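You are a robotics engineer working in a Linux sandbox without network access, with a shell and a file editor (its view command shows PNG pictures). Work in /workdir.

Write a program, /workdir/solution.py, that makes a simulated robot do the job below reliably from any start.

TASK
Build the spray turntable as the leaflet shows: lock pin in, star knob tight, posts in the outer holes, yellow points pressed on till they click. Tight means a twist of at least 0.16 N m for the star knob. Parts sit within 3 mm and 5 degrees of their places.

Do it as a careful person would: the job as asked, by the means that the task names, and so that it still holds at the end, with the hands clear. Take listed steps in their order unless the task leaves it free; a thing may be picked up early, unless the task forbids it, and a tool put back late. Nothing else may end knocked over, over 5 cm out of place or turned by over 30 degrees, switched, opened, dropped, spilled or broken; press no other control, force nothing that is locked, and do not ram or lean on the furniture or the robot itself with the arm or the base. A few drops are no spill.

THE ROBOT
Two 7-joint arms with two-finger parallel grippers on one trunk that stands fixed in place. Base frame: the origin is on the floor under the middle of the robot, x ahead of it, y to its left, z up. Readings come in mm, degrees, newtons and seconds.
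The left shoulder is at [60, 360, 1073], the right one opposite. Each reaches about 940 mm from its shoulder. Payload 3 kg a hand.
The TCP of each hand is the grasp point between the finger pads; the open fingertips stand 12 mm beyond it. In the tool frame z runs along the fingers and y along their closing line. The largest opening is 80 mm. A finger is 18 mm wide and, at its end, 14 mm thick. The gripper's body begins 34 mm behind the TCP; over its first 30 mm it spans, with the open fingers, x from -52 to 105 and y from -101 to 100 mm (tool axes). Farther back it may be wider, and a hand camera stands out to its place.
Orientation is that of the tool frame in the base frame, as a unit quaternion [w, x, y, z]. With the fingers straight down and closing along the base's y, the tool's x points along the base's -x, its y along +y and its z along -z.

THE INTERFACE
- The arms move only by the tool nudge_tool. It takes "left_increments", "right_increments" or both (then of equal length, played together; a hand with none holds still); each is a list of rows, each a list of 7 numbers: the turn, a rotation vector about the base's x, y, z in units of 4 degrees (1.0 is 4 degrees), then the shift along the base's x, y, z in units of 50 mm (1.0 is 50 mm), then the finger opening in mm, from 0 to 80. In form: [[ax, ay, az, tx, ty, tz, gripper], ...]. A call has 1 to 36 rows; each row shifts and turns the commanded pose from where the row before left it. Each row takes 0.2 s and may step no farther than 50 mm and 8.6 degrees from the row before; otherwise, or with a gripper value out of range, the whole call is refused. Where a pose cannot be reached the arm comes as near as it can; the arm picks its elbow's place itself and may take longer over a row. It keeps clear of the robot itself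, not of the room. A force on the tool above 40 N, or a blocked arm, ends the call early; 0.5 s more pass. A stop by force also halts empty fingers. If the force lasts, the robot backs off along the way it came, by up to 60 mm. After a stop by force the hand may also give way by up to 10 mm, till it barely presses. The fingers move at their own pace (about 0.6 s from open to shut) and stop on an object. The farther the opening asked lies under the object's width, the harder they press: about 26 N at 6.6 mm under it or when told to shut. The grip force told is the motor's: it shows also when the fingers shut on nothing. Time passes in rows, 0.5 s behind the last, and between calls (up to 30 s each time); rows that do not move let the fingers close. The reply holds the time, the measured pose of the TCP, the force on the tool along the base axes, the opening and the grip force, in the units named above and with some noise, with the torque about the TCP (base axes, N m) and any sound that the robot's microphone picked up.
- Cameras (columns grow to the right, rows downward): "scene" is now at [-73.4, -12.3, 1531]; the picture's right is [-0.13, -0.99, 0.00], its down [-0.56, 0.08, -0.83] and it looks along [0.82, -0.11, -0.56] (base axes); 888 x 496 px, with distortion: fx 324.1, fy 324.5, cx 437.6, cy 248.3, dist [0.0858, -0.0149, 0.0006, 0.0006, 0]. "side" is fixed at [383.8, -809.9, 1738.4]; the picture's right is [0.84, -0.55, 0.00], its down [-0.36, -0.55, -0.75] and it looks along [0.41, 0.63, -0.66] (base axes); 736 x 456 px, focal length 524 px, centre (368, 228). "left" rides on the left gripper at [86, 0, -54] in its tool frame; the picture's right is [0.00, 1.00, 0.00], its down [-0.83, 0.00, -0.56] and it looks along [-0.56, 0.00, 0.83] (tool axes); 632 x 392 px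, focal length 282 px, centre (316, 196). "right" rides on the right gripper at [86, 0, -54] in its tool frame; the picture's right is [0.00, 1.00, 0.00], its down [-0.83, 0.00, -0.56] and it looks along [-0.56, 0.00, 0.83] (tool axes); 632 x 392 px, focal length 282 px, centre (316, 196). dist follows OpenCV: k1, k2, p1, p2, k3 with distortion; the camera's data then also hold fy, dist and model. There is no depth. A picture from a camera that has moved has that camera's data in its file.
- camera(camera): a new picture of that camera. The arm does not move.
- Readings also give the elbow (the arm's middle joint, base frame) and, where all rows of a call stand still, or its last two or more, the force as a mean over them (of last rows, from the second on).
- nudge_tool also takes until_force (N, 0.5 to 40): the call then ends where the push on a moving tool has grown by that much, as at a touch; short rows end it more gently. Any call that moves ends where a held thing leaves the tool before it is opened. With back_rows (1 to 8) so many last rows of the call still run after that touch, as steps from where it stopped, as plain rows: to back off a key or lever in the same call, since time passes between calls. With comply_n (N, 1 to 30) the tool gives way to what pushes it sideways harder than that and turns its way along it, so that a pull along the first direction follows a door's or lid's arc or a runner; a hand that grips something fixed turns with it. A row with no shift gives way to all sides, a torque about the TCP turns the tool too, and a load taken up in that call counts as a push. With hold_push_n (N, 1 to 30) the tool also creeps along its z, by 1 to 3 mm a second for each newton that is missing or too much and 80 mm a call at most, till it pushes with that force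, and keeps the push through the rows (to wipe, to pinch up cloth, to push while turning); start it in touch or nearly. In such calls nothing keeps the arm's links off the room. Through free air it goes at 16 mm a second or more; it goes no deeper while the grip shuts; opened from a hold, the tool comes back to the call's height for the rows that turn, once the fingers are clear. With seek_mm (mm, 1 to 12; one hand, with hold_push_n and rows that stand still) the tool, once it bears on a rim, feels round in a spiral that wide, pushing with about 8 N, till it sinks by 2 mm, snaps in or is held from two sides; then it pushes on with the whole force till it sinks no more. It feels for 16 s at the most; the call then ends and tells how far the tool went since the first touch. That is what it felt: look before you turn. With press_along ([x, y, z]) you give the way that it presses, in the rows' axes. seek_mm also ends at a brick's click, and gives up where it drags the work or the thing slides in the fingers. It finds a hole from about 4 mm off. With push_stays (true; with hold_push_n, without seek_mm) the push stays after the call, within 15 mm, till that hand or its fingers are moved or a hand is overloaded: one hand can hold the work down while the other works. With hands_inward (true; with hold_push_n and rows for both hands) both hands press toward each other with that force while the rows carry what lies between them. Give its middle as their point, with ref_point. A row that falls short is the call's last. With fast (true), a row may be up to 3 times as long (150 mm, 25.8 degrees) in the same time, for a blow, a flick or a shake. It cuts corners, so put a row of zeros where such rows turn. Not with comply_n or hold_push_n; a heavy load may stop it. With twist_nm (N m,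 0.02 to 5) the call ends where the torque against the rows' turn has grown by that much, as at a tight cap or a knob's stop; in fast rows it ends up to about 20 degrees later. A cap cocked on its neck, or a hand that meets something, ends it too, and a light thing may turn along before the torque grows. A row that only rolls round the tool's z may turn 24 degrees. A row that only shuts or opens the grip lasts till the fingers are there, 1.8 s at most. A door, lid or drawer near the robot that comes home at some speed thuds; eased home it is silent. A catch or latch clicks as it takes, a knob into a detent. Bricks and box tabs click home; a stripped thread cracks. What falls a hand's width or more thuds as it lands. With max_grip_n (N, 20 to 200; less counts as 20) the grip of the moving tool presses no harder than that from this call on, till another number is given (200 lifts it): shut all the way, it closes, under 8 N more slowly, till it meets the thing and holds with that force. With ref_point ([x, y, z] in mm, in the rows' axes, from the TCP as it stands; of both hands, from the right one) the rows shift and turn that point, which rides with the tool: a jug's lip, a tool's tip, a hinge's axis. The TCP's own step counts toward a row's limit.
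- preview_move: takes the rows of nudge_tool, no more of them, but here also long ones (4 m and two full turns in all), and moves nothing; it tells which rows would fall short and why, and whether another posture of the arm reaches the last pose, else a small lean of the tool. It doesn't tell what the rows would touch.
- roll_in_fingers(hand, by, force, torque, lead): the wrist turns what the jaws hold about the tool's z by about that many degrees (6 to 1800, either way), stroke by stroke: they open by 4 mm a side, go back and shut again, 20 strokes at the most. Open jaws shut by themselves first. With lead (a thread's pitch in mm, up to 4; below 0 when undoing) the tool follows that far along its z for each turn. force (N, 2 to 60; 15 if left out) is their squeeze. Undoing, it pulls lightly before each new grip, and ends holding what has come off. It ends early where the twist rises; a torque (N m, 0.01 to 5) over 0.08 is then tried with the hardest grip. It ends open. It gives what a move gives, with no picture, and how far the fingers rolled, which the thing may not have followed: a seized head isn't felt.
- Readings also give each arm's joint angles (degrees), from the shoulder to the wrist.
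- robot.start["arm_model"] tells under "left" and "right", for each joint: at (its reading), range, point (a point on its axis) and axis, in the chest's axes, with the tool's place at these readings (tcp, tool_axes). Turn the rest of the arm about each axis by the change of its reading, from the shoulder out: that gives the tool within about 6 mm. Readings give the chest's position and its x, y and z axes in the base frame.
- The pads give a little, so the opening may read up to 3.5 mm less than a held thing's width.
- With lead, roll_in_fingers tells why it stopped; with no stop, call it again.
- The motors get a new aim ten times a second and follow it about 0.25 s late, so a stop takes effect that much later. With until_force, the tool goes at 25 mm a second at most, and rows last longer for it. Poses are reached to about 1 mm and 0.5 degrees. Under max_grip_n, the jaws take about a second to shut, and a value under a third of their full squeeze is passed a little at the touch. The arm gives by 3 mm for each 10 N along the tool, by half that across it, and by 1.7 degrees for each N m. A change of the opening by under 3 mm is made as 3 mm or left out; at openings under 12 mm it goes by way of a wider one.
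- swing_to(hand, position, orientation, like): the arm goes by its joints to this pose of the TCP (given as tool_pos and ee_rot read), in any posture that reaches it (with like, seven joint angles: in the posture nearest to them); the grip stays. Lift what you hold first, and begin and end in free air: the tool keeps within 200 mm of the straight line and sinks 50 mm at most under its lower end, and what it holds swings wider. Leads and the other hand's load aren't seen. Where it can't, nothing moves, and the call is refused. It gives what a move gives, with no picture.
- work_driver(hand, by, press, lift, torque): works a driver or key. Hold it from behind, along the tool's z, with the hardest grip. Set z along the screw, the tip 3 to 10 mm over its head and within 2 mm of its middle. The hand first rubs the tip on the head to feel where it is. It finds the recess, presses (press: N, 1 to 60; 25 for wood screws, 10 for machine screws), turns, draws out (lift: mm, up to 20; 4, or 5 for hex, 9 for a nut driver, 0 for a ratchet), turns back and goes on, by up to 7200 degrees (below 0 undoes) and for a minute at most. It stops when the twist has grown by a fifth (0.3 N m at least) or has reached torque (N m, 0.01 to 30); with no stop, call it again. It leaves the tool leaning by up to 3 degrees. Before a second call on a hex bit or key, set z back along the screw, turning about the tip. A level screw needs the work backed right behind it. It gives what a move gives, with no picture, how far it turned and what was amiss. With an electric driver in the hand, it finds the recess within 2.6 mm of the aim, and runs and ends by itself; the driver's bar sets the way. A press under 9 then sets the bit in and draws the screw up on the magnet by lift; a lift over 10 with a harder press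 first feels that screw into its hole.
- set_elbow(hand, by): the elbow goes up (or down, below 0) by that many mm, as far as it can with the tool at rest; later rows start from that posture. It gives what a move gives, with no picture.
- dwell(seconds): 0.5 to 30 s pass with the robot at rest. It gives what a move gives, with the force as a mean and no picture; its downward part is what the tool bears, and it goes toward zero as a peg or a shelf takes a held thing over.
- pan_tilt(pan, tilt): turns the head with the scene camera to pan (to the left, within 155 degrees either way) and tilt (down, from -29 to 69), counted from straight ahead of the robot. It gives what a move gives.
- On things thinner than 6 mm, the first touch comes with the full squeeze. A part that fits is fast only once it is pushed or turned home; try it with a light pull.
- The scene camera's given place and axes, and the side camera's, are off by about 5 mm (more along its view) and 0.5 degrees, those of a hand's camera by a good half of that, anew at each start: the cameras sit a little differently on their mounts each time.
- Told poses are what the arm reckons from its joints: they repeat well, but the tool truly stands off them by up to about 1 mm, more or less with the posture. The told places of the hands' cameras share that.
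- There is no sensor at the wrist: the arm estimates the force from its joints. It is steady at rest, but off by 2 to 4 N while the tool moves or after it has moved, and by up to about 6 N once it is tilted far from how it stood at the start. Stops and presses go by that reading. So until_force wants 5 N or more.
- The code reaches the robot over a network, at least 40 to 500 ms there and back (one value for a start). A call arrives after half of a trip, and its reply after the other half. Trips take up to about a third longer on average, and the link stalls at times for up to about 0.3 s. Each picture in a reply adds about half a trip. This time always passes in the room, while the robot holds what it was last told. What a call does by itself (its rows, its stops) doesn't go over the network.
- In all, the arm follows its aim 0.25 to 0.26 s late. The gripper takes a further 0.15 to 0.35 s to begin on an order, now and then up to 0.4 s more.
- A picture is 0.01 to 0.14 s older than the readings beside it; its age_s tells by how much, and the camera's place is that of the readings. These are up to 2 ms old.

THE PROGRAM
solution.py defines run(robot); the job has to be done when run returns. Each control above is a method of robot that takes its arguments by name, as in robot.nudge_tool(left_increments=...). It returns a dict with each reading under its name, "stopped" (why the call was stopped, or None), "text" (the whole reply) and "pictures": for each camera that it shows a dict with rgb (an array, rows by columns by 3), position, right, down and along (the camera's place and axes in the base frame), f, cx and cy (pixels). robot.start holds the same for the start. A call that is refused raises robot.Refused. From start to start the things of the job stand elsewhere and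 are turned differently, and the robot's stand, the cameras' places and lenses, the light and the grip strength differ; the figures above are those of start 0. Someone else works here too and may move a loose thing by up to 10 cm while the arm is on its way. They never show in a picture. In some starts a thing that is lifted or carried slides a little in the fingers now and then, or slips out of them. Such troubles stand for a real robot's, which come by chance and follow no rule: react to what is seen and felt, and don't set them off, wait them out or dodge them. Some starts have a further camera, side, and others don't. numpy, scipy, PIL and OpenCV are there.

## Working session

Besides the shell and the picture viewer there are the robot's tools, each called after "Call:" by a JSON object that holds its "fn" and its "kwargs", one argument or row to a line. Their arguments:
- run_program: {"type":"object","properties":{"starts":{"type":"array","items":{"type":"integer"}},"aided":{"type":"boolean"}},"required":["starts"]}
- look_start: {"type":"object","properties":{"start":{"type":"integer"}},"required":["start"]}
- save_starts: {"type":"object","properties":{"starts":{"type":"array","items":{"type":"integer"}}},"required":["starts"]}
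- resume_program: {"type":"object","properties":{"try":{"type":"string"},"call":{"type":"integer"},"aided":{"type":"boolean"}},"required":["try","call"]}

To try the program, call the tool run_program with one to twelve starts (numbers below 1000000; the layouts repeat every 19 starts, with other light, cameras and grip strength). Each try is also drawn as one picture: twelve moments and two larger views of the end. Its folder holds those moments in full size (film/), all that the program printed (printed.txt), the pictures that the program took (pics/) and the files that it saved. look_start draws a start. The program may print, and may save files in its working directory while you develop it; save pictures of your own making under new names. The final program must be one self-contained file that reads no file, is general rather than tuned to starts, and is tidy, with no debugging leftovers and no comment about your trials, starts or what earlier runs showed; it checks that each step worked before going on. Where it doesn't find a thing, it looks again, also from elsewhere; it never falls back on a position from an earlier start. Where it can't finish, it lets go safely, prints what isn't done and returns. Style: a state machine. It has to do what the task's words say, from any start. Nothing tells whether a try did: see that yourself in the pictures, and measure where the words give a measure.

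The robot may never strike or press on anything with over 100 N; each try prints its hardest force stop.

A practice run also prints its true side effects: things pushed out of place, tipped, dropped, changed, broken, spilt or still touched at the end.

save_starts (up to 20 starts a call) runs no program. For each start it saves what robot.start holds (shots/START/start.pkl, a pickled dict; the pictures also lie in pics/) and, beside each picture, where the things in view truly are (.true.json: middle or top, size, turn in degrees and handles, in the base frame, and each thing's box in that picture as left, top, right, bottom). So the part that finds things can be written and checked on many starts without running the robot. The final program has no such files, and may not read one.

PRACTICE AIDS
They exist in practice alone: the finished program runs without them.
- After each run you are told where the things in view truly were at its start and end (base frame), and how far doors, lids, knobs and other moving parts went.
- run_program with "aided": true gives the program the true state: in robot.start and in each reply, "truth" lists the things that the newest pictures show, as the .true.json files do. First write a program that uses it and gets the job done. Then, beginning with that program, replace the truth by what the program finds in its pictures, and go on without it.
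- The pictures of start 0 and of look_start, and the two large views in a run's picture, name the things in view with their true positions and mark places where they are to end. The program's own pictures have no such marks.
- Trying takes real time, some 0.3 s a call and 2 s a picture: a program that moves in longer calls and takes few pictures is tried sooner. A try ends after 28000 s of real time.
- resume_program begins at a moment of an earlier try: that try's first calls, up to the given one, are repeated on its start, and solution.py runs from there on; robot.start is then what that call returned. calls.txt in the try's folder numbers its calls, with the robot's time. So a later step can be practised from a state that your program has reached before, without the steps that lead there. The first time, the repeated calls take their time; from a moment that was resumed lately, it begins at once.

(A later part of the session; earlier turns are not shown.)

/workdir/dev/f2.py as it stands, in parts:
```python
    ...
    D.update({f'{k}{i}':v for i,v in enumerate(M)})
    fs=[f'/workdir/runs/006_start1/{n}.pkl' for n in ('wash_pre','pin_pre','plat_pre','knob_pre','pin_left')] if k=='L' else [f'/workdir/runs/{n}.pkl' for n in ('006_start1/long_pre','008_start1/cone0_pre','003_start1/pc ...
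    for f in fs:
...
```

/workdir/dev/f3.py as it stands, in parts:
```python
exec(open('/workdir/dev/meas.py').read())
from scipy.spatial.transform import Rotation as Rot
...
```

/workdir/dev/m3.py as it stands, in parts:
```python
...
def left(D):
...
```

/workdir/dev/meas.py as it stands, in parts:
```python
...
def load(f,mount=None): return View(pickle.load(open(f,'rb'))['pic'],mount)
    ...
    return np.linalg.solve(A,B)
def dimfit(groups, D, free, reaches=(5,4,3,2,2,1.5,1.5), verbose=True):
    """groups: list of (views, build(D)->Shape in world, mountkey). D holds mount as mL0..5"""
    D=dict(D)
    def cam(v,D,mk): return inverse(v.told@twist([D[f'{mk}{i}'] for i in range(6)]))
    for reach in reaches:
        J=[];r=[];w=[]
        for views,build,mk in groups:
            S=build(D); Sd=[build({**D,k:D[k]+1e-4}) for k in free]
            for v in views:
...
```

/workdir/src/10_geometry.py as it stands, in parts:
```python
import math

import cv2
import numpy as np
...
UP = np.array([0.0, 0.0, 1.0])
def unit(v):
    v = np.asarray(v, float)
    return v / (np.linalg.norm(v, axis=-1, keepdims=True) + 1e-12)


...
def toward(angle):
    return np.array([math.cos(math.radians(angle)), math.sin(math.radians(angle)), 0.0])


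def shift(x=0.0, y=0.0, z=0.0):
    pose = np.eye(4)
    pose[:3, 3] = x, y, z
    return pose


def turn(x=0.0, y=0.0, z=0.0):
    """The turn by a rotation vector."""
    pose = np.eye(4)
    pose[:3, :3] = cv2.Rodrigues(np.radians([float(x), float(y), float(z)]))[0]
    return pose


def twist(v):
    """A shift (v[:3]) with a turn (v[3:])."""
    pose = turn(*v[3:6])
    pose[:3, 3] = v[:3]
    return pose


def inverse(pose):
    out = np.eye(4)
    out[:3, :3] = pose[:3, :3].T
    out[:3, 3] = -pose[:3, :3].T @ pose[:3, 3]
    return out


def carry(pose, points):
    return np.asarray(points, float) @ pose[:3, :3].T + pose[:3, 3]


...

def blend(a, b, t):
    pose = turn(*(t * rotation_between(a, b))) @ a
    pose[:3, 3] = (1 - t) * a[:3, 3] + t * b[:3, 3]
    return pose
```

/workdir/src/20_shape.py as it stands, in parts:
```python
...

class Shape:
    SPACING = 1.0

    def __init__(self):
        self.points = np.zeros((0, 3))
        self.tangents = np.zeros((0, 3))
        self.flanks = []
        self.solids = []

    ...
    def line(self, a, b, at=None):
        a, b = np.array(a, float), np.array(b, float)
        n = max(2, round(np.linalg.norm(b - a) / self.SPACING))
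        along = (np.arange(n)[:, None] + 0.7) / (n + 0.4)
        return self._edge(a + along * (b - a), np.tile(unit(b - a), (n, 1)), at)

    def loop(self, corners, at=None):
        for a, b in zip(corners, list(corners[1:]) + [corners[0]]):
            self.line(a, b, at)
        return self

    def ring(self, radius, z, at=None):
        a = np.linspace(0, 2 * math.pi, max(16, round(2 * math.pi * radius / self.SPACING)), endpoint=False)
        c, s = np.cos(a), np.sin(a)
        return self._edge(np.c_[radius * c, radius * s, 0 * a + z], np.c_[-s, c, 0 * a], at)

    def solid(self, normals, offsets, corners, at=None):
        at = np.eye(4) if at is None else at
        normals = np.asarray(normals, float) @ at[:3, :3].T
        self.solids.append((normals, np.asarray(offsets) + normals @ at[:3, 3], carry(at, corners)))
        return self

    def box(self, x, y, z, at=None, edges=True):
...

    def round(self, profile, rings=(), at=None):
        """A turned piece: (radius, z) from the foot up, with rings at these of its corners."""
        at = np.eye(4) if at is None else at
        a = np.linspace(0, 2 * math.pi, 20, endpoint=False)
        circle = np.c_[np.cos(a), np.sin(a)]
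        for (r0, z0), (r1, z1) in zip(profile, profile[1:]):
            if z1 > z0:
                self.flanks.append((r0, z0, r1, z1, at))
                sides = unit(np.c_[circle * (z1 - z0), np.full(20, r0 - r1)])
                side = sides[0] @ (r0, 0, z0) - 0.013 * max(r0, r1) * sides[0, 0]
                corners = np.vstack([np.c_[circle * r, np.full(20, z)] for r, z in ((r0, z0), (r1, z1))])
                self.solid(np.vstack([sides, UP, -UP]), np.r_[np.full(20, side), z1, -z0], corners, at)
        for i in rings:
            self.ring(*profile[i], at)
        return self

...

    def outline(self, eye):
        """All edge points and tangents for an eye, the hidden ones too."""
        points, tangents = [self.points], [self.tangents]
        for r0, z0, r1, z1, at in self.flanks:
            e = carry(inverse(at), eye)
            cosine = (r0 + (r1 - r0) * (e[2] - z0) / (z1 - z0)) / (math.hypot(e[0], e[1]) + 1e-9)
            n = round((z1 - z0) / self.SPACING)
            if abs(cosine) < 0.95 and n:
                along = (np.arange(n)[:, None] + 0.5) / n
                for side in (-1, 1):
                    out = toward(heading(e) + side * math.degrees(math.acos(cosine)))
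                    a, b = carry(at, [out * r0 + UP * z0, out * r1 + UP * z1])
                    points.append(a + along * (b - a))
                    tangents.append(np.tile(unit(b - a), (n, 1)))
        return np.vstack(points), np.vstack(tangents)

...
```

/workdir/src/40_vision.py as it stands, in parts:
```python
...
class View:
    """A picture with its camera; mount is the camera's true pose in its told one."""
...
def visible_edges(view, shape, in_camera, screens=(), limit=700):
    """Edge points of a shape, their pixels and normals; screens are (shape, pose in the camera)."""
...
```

View /workdir/pics/a.png

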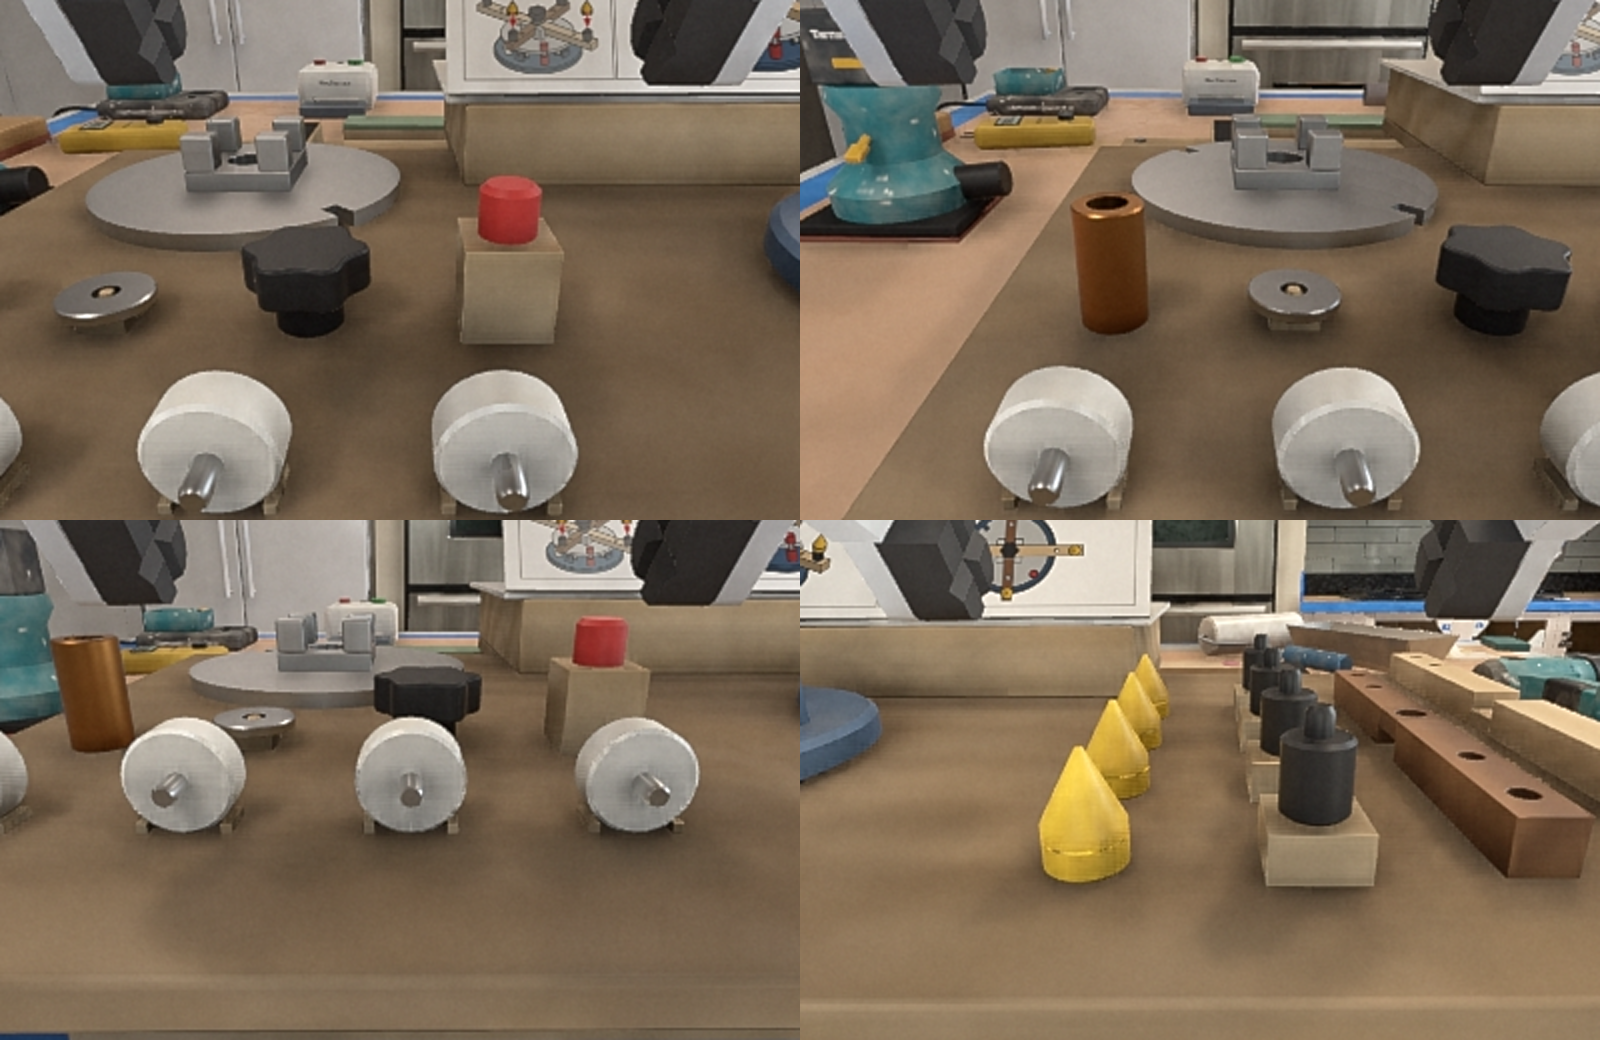

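```bash
cd /workdir; python3 - <<'E'
import re
p='src/10_geometry.py'; s=open(p).read()
s=s.replace("import math\n\nimport cv2","import itertools\nimport math\nfrom dataclasses import dataclass, field\n\nimport cv2")
s=s.replace('''def blend(a, b, t):''','''def raised(pose, by):
    return shift(z=by) @ pose


def nudged(pose, x, y, z, yaw):
    """A pose shifted, and turned about the upright through its origin."""
    out = turn(z=yaw) @ pose
    out[:3, 3] = pose[:3, 3] + (x, y, z)
    return out


def blend(a, b, t):''')
open(p,'w').write(s)
p='src/20_shape.py'; s=open(p).read()
s=s.replace('''    def round(self, profile''','''    def prism(self, outline, z, at=None):
        """A solid without edges, over a convex outline that runs anticlockwise."""
        outline = np.array(outline, float)
        sides = unit(np.c_[(np.roll(outline, -1, 0) - outline)[:, ::-1] * (1, -1), np.zeros(len(outline))])
        offsets = np.r_[(sides[:, :2] * outline).sum(1), z[1], -z[0]]
        return self.solid(np.vstack([sides, UP, -UP]), offsets, [(*p, h) for p in outline for h in z], at)

    def round(self, profile''')
s=s.replace('''    def outline(self, eye):''','''    def corners(self):
        return np.vstack([corners for _, _, corners in self.solids])

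    def skin(self, margin, spacing):
        """Points all over the solids, grown by the margin."""
        points = []
        for normals, offsets, corners in self.solids:
            low, high = corners.min(0) - margin, corners.max(0) + margin
            counts = np.ceil((high - low) / spacing).astype(int) + 1
            for axis in range(3):
                ticks = [np.linspace(low[i], high[i], counts[i]) if i != axis else [0.0] for i in range(3)]
                feet = np.stack(np.meshgrid(*ticks), -1).reshape(-1, 3)
                for end in spans(normals, offsets + margin + 1e-6, feet, axis):
                    points.append((feet + np.eye(3)[axis] * end[:, None])[np.isfinite(end)])
        points = np.vstack(points)
        return points[np.unique(np.round(points / (0.5 * spacing)), axis=0, return_index=True)[1]]

    def outline(self, eye):''')
s=s.replace('''class Shape:''','''def spans(normals, offsets, feet, axis):
    """Where lines through the feet along an axis enter and leave a convex solid (NaN if they miss it)."""
    speed = np.where(np.abs(normals[:, axis]) < 1e-6, 1e-9, normals[:, axis])
    t = (offsets - feet @ normals.T) / speed
    enter, leave = np.where(speed < 0, t, -np.inf).max(1), np.where(speed > 0, t, np.inf).min(1)
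    return np.where(enter <= leave, [enter, leave], np.nan)


class Shape:''')
open(p,'w').write(s)
E
cat > src/30_kit.py <<'E'
# ----------------------------------------------------------------------------
# The kit. The base's frame lies on the board under the spindle, with the red
# socket at 225 degrees; the parts' frames have z along their holes or axles.
# ----------------------------------------------------------------------------

DOWN = turn(y=180)
SAME = np.eye(4)
SOCKET = turn(z=225) @ shift(73)
BASE_RADIUS, BASE_TOP = 95.0, 16.0
THREAD_PITCH, THREAD_START, KNOB_HOME = 1.25, 94.0, 86.0


def base_shape():
    shape = Shape().round([(95, 4), (95, 14.2), (94.4, BASE_TOP)], rings=(2,))
    side = [(11, 16), (11, 40.7), (5.2, 40.7), (3.3, 38), (3.3, 29.5)]
    cheek = side + [(-y, z) for y, z in side[::-1]]
    for angle, xs in itertools.product(range(0, 360, 90), ((50.5, 55.5), (68.5, 73.5))):
        at = turn(z=angle)
        for x in xs:
            shape.loop([(x, y, z) for y, z in cheek], at)
        for y, z in cheek:
            shape.line((xs[0], y, z), (xs[1], y, z), at)
        shape.box(xs, (-11, 11), (16, 29.5), at, False)
        shape.box(xs, (4, 11), (16, 40.7), at, False).box(xs, (-11, -4), (16, 40.7), at, False)
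    shape.round([(6, 16), (6, 80)], rings=(0,)).round([(4, 80), (4, 96), (3.2, 97.4)], rings=(2,))
    shape.round([(9, 16), (9, 40.3)], rings=(0, 1), at=SOCKET).ring(4.2, 40.5, SOCKET)
    return shape.loop([(60.7, -23.2, 16.2), (75, -23.2, 16.2), (75, 23.2, 16.2), (60.7, 23.2, 16.2)], turn(z=135))


def platter_shape():
    shape = Shape().round([(80, 0), (80, 8)], rings=(0, 1)).box((-26, 26), (-26, 26), (8, 18)).ring(11.4, 18)
    for x, y in itertools.product(((13, 26), (-26, -13)), ((10.5, 26), (-26, -10.5))):
        shape.box(x, y, (18, 35.7))
    for at in (turn(z=45), turn(z=225)):
        notch = [(80, -4.4, 8), (67.6, -4.4, 8), (67.6, 4.4, 8), (80, 4.4, 8)]
        for a, b in zip(notch, notch[1:]):
            shape.line(a, b, at)
    return shape


def bar_shape(length, width, holes, notch, web):
    """An arm of the cross; between its halves only the web (from z, to z) is left."""
    shape, half = Shape(), width / 2
    for at in (SAME, turn(z=180)):
        shape.box((notch, length / 2), (-half, half), (0, 18), at, False)
        cut = [(0, web[0]), (notch, web[0]), (notch, 0)] if web[0] else [(0, 0)]
        top = [(notch, 18), (notch, web[1]), (0, web[1])] if web[1] < 18 else [(0, 18)]
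        side = cut + [(length / 2, 0), (length / 2, 18)] + top
        for y, (a, b) in itertools.product((-half, half), zip(side, side[1:])):
            shape.line((a[0], y, a[1]), (b[0], y, b[1]), at)
        for x, z in side[1:-1]:
            shape.line((x, -half, z), (x, half, z), at)
        for x in holes:
            shape.ring(4.2, 18, at @ shift(x))
    return shape.box((-notch, notch), (-half, half), web, edges=False).ring(6.3, web[1])


def knob_shape():
    shape = Shape().round([(10, 0), (10, 14)], rings=(0,))
    rim = [toward(a) * (18 + 1.8 * math.cos(math.radians(6 * a))) for a in range(0, 360, 6)]
    for z in (14, 26.8):
        shape.loop([p + UP * z for p in rim])
    for angle in (0, 60, 120):
        lobes = [(19.8, -2), (19.8, 2), (14, 8), (-14, 8), (-19.8, 2), (-19.8, -2), (-14, -8), (14, -8)]
        shape.prism(lobes, (14, 26.8), turn(z=angle))
    return shape


def block(half, height):
    return Shape().box((-half, half), (-half, half), (0, height))


def turns(step):
    return [turn(z=a) for a in range(0, 360, step)]


def both_ways(spins, middle):
    return spins + [spin @ shift(z=middle) @ turn(y=180) @ shift(z=-middle) for spin in spins]


@dataclass(eq=False)
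class Kind:
    """A sort of part.

    holds are the best poses of a tool that points down the part's z, the first ones liked most.
    spins turn the part into itself. lead is the way from its first touch to its seat, and
    it may be let go by drop above that seat. It is handed out on a stand, by that much raised.
    """
    name: str
    shape: Shape
    colour: str
    width: float
    holds: list
    spins: list
    leans: tuple
    lead: float
    drop: float = 0.0
    stand: Shape = None
    raised: float = 0.0
    rests: list = field(init=False)

    def __post_init__(self):
        poses = [turn(y=lean) for lean in self.leans]
        self.rests = [raised(pose, -carry(pose, self.shape.corners())[:, 2].min()) for pose in poses]
        self.middle = (self.shape.corners().min(0) + self.shape.corners().max(0)) / 2
        self.is_round = len(self.spins) > 12


def heights(*zs):
    return [shift(z=z) for z in zs]


def off_middle(*xs):
    return [shift(x, 0, z) for x in xs for z in (14, 17)]


BASE = Kind("base", base_shape(), "blue", 0, [], [SAME], (0,), 0)
ROLLER = Kind(
    "roller", Shape().round([(14, -6), (14, 6)], rings=(0, 1)).round([(2.8, -15), (2.8, 15)], rings=(0, 1)),
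    "white", 28, heights(0), both_ways(turns(10), 0), (90, 39.3), 23)
BUSHING = Kind(
    "bushing", Shape().round([(10.9, 0.3), (10.9, 39.7)], rings=(0, 1)).ring(6.2, 40).ring(6.2, 0),
    "bronze", 22, heights(41, 36, 28), both_ways(turns(15), 20), (0, 90), 81, drop=25)
PLATTER = Kind(
    "platter", platter_shape(), "steel", 52,
    [shift(z=z) @ turn(z=a) for z in (22, 25) for a in (0, 90)], turns(180), (0,), 51)
PIN = Kind(
    "lock pin", Shape().round([(2.2, 0), (3.7, 4), (3.7, 30)], rings=(0,)).round([(9, 30), (9, 45.3)], rings=(0, 1)),
    "red", 18, heights(44, 47, 38), turns(15), (0, 90, 100, 180), 30, stand=block(14, 31), raised=1)
LONG_ARM = Kind(
    "long arm", bar_shape(300, 24, (95, 132), 10.5, (0, 9)), "beech", 24, off_middle(42, 55, 70), turns(180), (0,), 33)
SHORT_ARM = Kind(
    "short arm", bar_shape(220, 20, (60, 94), 12.5, (9, 18)), "walnut", 20, off_middle(42, 55, 70), turns(180), (0,), 33)
WASHER = Kind(
    "washer", Shape().round([(14.9, 0.3), (14.9, 3.7)], rings=(0, 1)).ring(4.2, 4),
    "steel", 30, heights(8, 10.5, 12.7), both_ways(turns(15), 2), (0,), 15, drop=8, stand=block(8, 7), raised=7)
KNOB = Kind(
    "star knob", knob_shape(), "black", 36, heights(24, 21), turns(60), (0, 180), 4)
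POST = Kind(
    "post", Shape().round([(2.7, 0), (4, 2), (4, 14)]).round([(9.9, 14), (9.9, 35.3)], rings=(0, 1))
    .round([(4, 35.3), (4, 41.6), (2.5, 44)], rings=(2,)),
    "black", 20, heights(29, 32, 25), turns(15), (0, 90), 14, stand=block(14, 15), raised=1)
CONE = Kind(
    "point", Shape().round([(12, 0), (12, 12), (1.4, 34)], rings=(0,)),
    "yellow", 24, heights(14, 11), turns(15), (0, 90, 115.7), 8)
KINDS = (ROLLER, BUSHING, PLATTER, PIN, LONG_ARM, SHORT_ARM, WASHER, KNOB, POST, CONE)
E
cat > dev/lib.py <<'E'
import pickle,sys,glob,json,time,os
for f in sorted(glob.glob('/workdir/src/*.py')): exec(compile(open(f).read(),f,'exec'))
np.set_printoptions(precision=2,suppress=True,linewidth=170)
def overlay(view, items, sc=4, pad=15, rot=True, crop=True, colours=None):
    im=cv2.resize(view.rgb[:,:,::-1].astype(np.uint8),None,fx=sc,fy=sc,interpolation=cv2.INTER_CUBIC)
    allp=[np.zeros((0,2))]
    for i,(shape,pose) in enumerate(items):
        _,px,_=visible_edges(view,shape,inverse(view.pose)@pose,limit=5000)
        allp.append(px)
        for p in px[::1 if sc>2 else 2]:
            q=np.round((p+0.5)*sc-0.5).astype(int); im[q[1],q[0]:q[0]+(2 if sc>2 else 1)]=colours[i] if colours else (0,255,0)
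    allp=np.vstack(allp)
    if len(allp) and crop:
        lo=(np.maximum(allp.min(0)-pad,0)*sc).astype(int); hi=((allp.max(0)+pad)*sc).astype(int)
        im=im[lo[1]:hi[1],lo[0]:hi[0]]
    return np.ascontiguousarray(im[::-1,::-1]) if rot else im
def sheet(name,ims,W=1800):
    rows=[];cur=[];w=0
    for i in ims:
        if i.shape[1]>W: i=i[:,:W]
        if w+i.shape[1]>W and cur: rows.append(cur);cur=[];w=0
        cur.append(i);w+=i.shape[1]
    rows.append(cur);out=[]
    for r in rows:
        H=max(i.shape[0] for i in r); m=np.hstack([np.pad(i,((0,H-i.shape[0]),(0,0),(0,0))) for i in r]); out.append(m)
    W=max(m.shape[1] for m in out)
    cv2.imwrite(f'/workdir/pics/{name}.png',np.vstack([np.pad(m,((0,0),(0,W-m.shape[1]),(0,0))) for m in out]))
LAYOUT={1:(605,-35),4:(605,-35),0:(755,-85),5:(755,-85),8:(755,-85),11:(755,-35),13:(755,-35),6:(705,-85),15:(705,-85),18:(705,-85),12:(705,-35),7:(655,-85),17:(655,-85),16:(655,15),3:(605,15),9:(605,-85),10:(605,-135),14:(605,-135)}
def true_base(start):
    k=start%19
    return shift(382.6,-569.9,976)@turn(z=-45) if k==2 else shift(*LAYOUT[k],976)
def true_parts(B):
    L=[(ROLLER,shift(-80,y,14)@turn(y=90)) for y in (211,269,327,385)]
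    L+=[(BUSHING,shift(-10,385)),(PLATTER,shift(125,315)),(PIN,shift(-10,200,1)),(LONG_ARM,shift(50,-395)),(SHORT_ARM,shift(15,-335)),(WASHER,shift(-10,327,7)),(KNOB,shift(-10,262)@turn(z=90))]
    L+=[(POST,shift(-85+56*i,-275,1)) for i in range(4)]+[(CONE,shift(-85+56*i,-212)) for i in range(4)]
    return [(k,B@p) for k,p in L]
E
cat > dev/t1.py <<'E'
exec(open('/workdir/dev/lib.py').read())
for x in json.load(open('/workdir/shots/2/pics/000_scene.true.json'))['things']:
    if x['name'] in('platter','long arm','bronze bushing','lock pin'): print(x['name'],x['centre'])
B=true_base(2); print([ (k.name,p[:2,3]) for k,p in true_parts(B) if k in (PLATTER,LONG_ARM,BUSHING,PIN)])
ML=twist([-0.41,2.6,4.05,.44,.06,.06]);MR=twist([0,2.8,-0.25,.19,-.06,.13])
B=true_base(1); ims=[]
for f,M in (('kp2',ML),('bw2',ML),('pc2',MR),('pc1',MR)):
    v=View(pickle.load(open(f'/workdir/runs/003_start1/{f}.pkl','rb'))['pic'],M)
    items=[]
    for k,p in true_parts(B):
        r,q=fit([(v,k.shape,lambda x:inverse(v.pose)@nudged(p,*x),())],np.zeros(4),[1,1,.1,1])
        items.append((k.shape,nudged(p,*r)))
        if q>0: print(f,k.name,r,round(q,2))
    ims.append(overlay(v,items,2.2,crop=False)[100:750,250:1140])
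sheet('a',ims)
E
python3 dev/t1.py
```

```text
bronze bushing [562.0, -279.0, 996.0]
platter [608.0, -424.0, 994.0]
long arm [53.0, -873.0, 985.0]
lock pin [431.0, -410.0, 1000.0]
[('bushing', array([ 647.77, -290.59])), ('platter', array([ 693.73, -435.55])), ('lock pin', array([ 516.95, -421.41])), ('long arm', array([ 138.65, -884.56]))]
kp2 roller [ 0.51 -0.42  0.03 -0.39] 0.58
kp2 roller [ 0.24  0.45 -0.02 -2.42] 0.49
kp2 roller [ 0.18  1.28 -0.02 -2.5 ] 0.57
kp2 bushing [ 1.32  2.    0.1  -0.  ] 0.7
kp2 platter [0.78 0.12 0.24 0.35] 0.7
kp2 lock pin [ 1.33 -0.79  0.04  0.  ] 0.45
kp2 washer [ 0.89  1.    0.04 -0.  ] 0.68
kp2 star knob [ 0.42  0.06  0.02 -0.43] 0.63
bw2 roller [-0.49 -0.91  0.01  0.4 ] 0.73
bw2 roller [ 1.06 -0.86  0.04 -0.79] 0.58
bw2 roller [ 1.18 -0.66  0.05 -0.31] 0.6
bw2 roller [ 1.33 -0.04  0.02 -0.22] 0.54
bw2 bushing [ 1.64 -0.08  0.05  0.  ] 0.82
bw2 platter [ 0.7  -0.45  0.26 -0.18] 0.71
bw2 lock pin [ 0.67 -1.44  0.05  0.  ] 0.43
bw2 washer [ 0.82 -0.66  0.02 -0.  ] 0.72
bw2 star knob [ 0.06 -0.77 -0.01  0.04] 0.72
pc2 long arm [ 1.15  0.33 -0.19  0.05] 0.71
pc2 short arm [ 1.    0.1  -0.12 -0.02] 0.74
pc2 post [ 1.97 -0.    0.    0.  ] 0.55
pc2 post [-0.24  0.1  -0.01 -0.  ] 0.5
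pc2 post [-0.16 -0.13 -0.01 -0.  ] 0.52
pc2 post [-0.    0.31 -0.02  0.  ] 0.45
pc2 point [ 2.46  0.46  0.05 -0.  ] 0.84
pc2 point [1.27 0.1  0.03 0.  ] 0.55
pc2 point [ 0.42 -0.11  0.01  0.  ] 0.5
pc2 point [ 0.32 -0.35  0.01  0.  ] 0.47
pc1 long arm [-0.09 -0.05 -0.26 -0.05] 0.64
pc1 short arm [-0.    0.05 -0.12 -0.07] 0.75
pc1 post [-0.15  0.35 -0.02  0.  ] 0.72
pc1 post [-0.39  0.21 -0.02  0.  ] 0.66
pc1 post [-0.55  0.06 -0.02  0.  ] 0.62
pc1 post [-0.99 -0.02 -0.02  0.  ] 0.63
pc1 point [ 0.29  0.33  0.01 -0.  ] 0.94
pc1 point [ 0.59  0.29  0.   -0.  ] 0.86
pc1 point [ 0.71  0.15  0.01 -0.  ] 0.86
pc1 point [0.75 0.04 0.   0.  ] 0.8
```

View /workdir/pics/a.png

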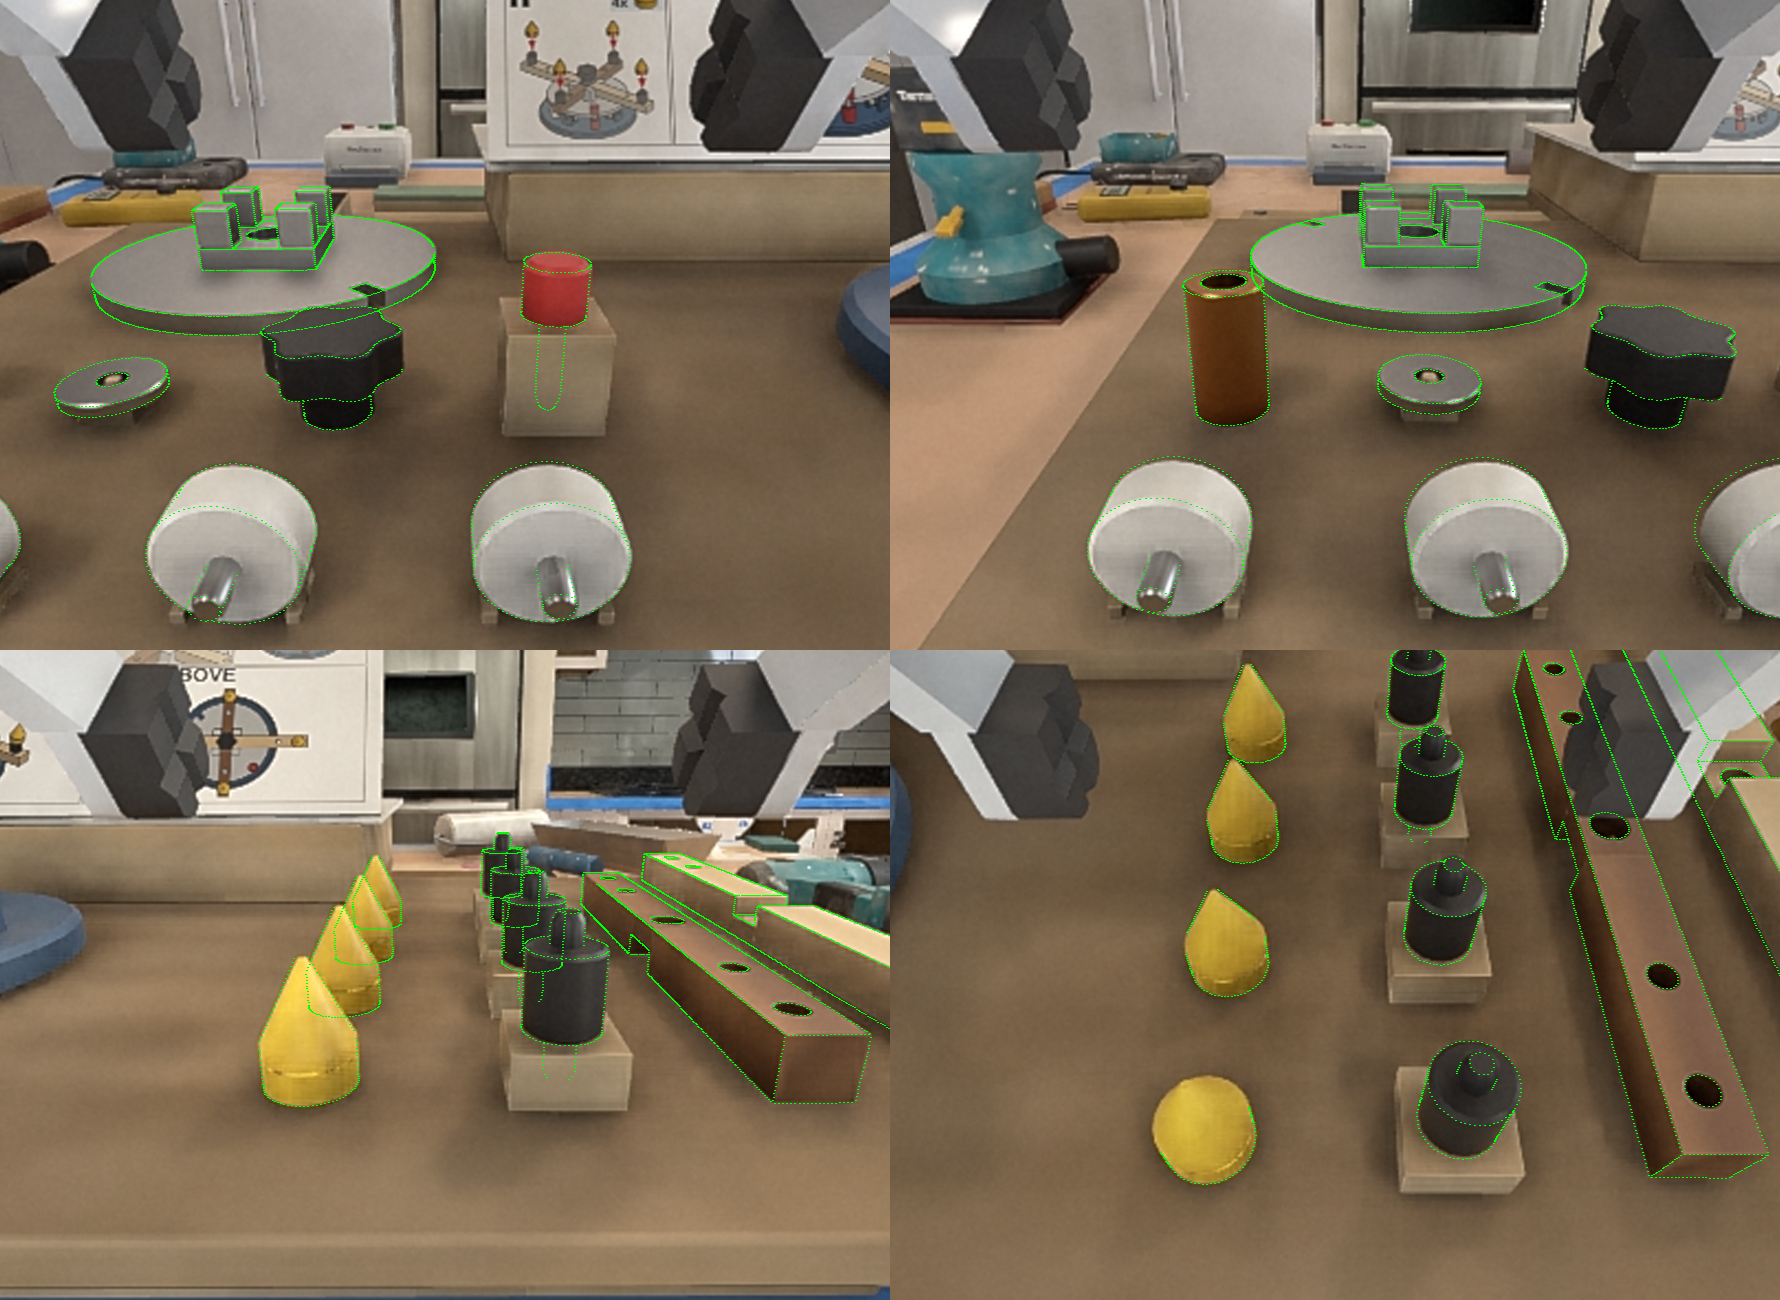

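```bash
cd /workdir; sed -i 's/shift(382.6,-569.9,976)/shift(296.8,-558.3,976)/' dev/lib.py
cat > dev/m5.py <<'E'
exec(open('/workdir/dev/lib.py').read())
src=open('/workdir/dev/meas.py').read(); exec(src[src.index('def dimfit'):])
B=true_base(1)
def ld(n): return View(pickle.load(open(f'/workdir/runs/{n}.pkl','rb'))['pic'])
D={f'L{i}':v for i,v in enumerate([-0.41,2.6,4.05,.44,.06,.06])}; D.update({f'R{i}':v for i,v in enumerate([0,2.8,-0.25,.19,-.06,.13])})
D.update(rr=14,rw=6,rc=.8,ar=2.8,al=15,ac=.6,ur=11,uc=.7,uh=6.3,pr=9,pc=1.5,ph=46,wr=15,wc=.6,wh=4.3,qr=10,qc=1,qh=36,qb=14,gr=4,gt=2.5,gz=42,cr=12,cz=12,ct=1.4,ctz=34)
def left(D,n):
    g=type('o',(),D); s=Shape(); o=shift(D[n+'x'],D[n+'y'],D[n+'z'])
    ro=Shape().round([(g.rr-g.rc,-g.rw),(g.rr,g.rc-g.rw),(g.rr,g.rw-g.rc),(g.rr-g.rc,g.rw)],rings=(1,2)).round([(g.ar,-g.al+g.ac),(g.ar,g.al-g.ac)]).ring(g.ar-g.ac,g.al).ring(g.ar-g.ac,-g.al)
    bu=Shape().round([(g.ur,g.uc),(g.ur,40-g.uc)],rings=(0,1)).ring(g.uh,40)
    pi=Shape().round([(g.pr,30),(g.pr,g.ph-g.pc),(g.pr-g.pc,g.ph)],rings=(0,2))
    wa=Shape().round([(g.wr,g.wc),(g.wr,4-g.wc)],rings=(0,1)).ring(g.wh,4)
    po=Shape().round([(g.qr,g.qb),(g.qr,g.qh-g.qc),(g.qr-g.qc,g.qh)],rings=(0,1)).round([(g.gr,g.qh),(g.gr,g.gz),(g.gt,44)],rings=(2,))
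    co=Shape().round([(g.cr,0),(g.cr,g.cz),(g.ct,g.ctz)],rings=(0,))
    for k,p in true_parts(B):
        m={ROLLER:ro,BUSHING:bu,PIN:pi,WASHER:wa,POST:po,CONE:co}.get(k)
        if m and (p[1,3]>0)==(n[0]!='p'): s.add(m,o@p)
    return s
groups=[]
for n in 'kp0 kp1 kp2 bw0 bw1 bw2 ro1 ro2 pc0 pc1 pc2'.split():
    D.update({n+'x':0.,n+'y':0.,n+'z':0.}); groups.append(([ld('003_start1/'+n)],(lambda D,n=n:left(D,n)),'R' if n[0]=='p' else 'L'))
off=[k for k in D if k[-1] in 'xyz' and k[2:3].isdigit()]
dims=[k for k in D if k not in off and k[0] not in 'LR']
D=dimfit(groups,D,off,(4,3,2)); D=dimfit(groups,D,off+dims,(3,2,2,1.5))
E
time python3 dev/m5.py
```

```text
share 0.667 kp0x=-0.28 kp0y=-0.40 kp0z=0.72 kp1x=-0.14 kp1y=-0.49 kp1z=0.93 kp2x=-1.14 kp2y=-0.19 kp2z=1.29 bw0x=0.16 bw0y=-0.64 bw0z=0.98 bw1x=0.18 bw1y=-0.74 bw1z=0.63 bw2x=-0.13 bw2y=-0.41 bw2z=0.64 ro1x=-0.37 ro1y=-0.19 ro1z=0.70 ro2x=0.19 ro2y=-0.82 ro2z=1.17 pc0x=0.92 pc0y=0.62 pc0z=-0.18 pc1x=0.35 pc1y=0.10 pc1z=-0.34 pc2x=1.89 pc2y=0.07 pc2z=-0.18
share 0.723 kp0x=-0.28 kp0y=-0.45 kp0z=0.75 kp1x=-0.07 kp1y=-0.55 kp1z=0.89 kp2x=-1.10 kp2y=-0.19 kp2z=1.27 bw0x=0.10 bw0y=-0.61 bw0z=0.97 bw1x=0.18 bw1y=-0.78 bw1z=0.58 bw2x=-0.11 bw2y=-0.43 bw2z=0.62 ro1x=-0.35 ro1y=-0.20 ro1z=0.66 ro2x=0.26 ro2y=-0.82 ro2z=1.15 pc0x=0.89 pc0y=0.63 pc0z=0.62 pc1x=0.17 pc1y=0.09 pc1z=0.49 pc2x=1.32 pc2y=0.11 pc2z=0.67 rr=14.01 rw=6.01 rc=0.79 ar=2.84 al=15.11 ac=0.62 ur=10.73 uc=0.51 uh=6.10 pr=8.89 pc=1.91 ph=45.75 wr=14.77 wc=0.35 wh=4.20 qr=9.83 qc=1.53 qh=35.47 qb=14.43 gr=3.85 gt=2.97 gz=41.20 cr=11.98 cz=12.63 ct=0.83 ctz=33.72
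real	0m11.925s
user	0m12.747s
sys	0m0.112s
```

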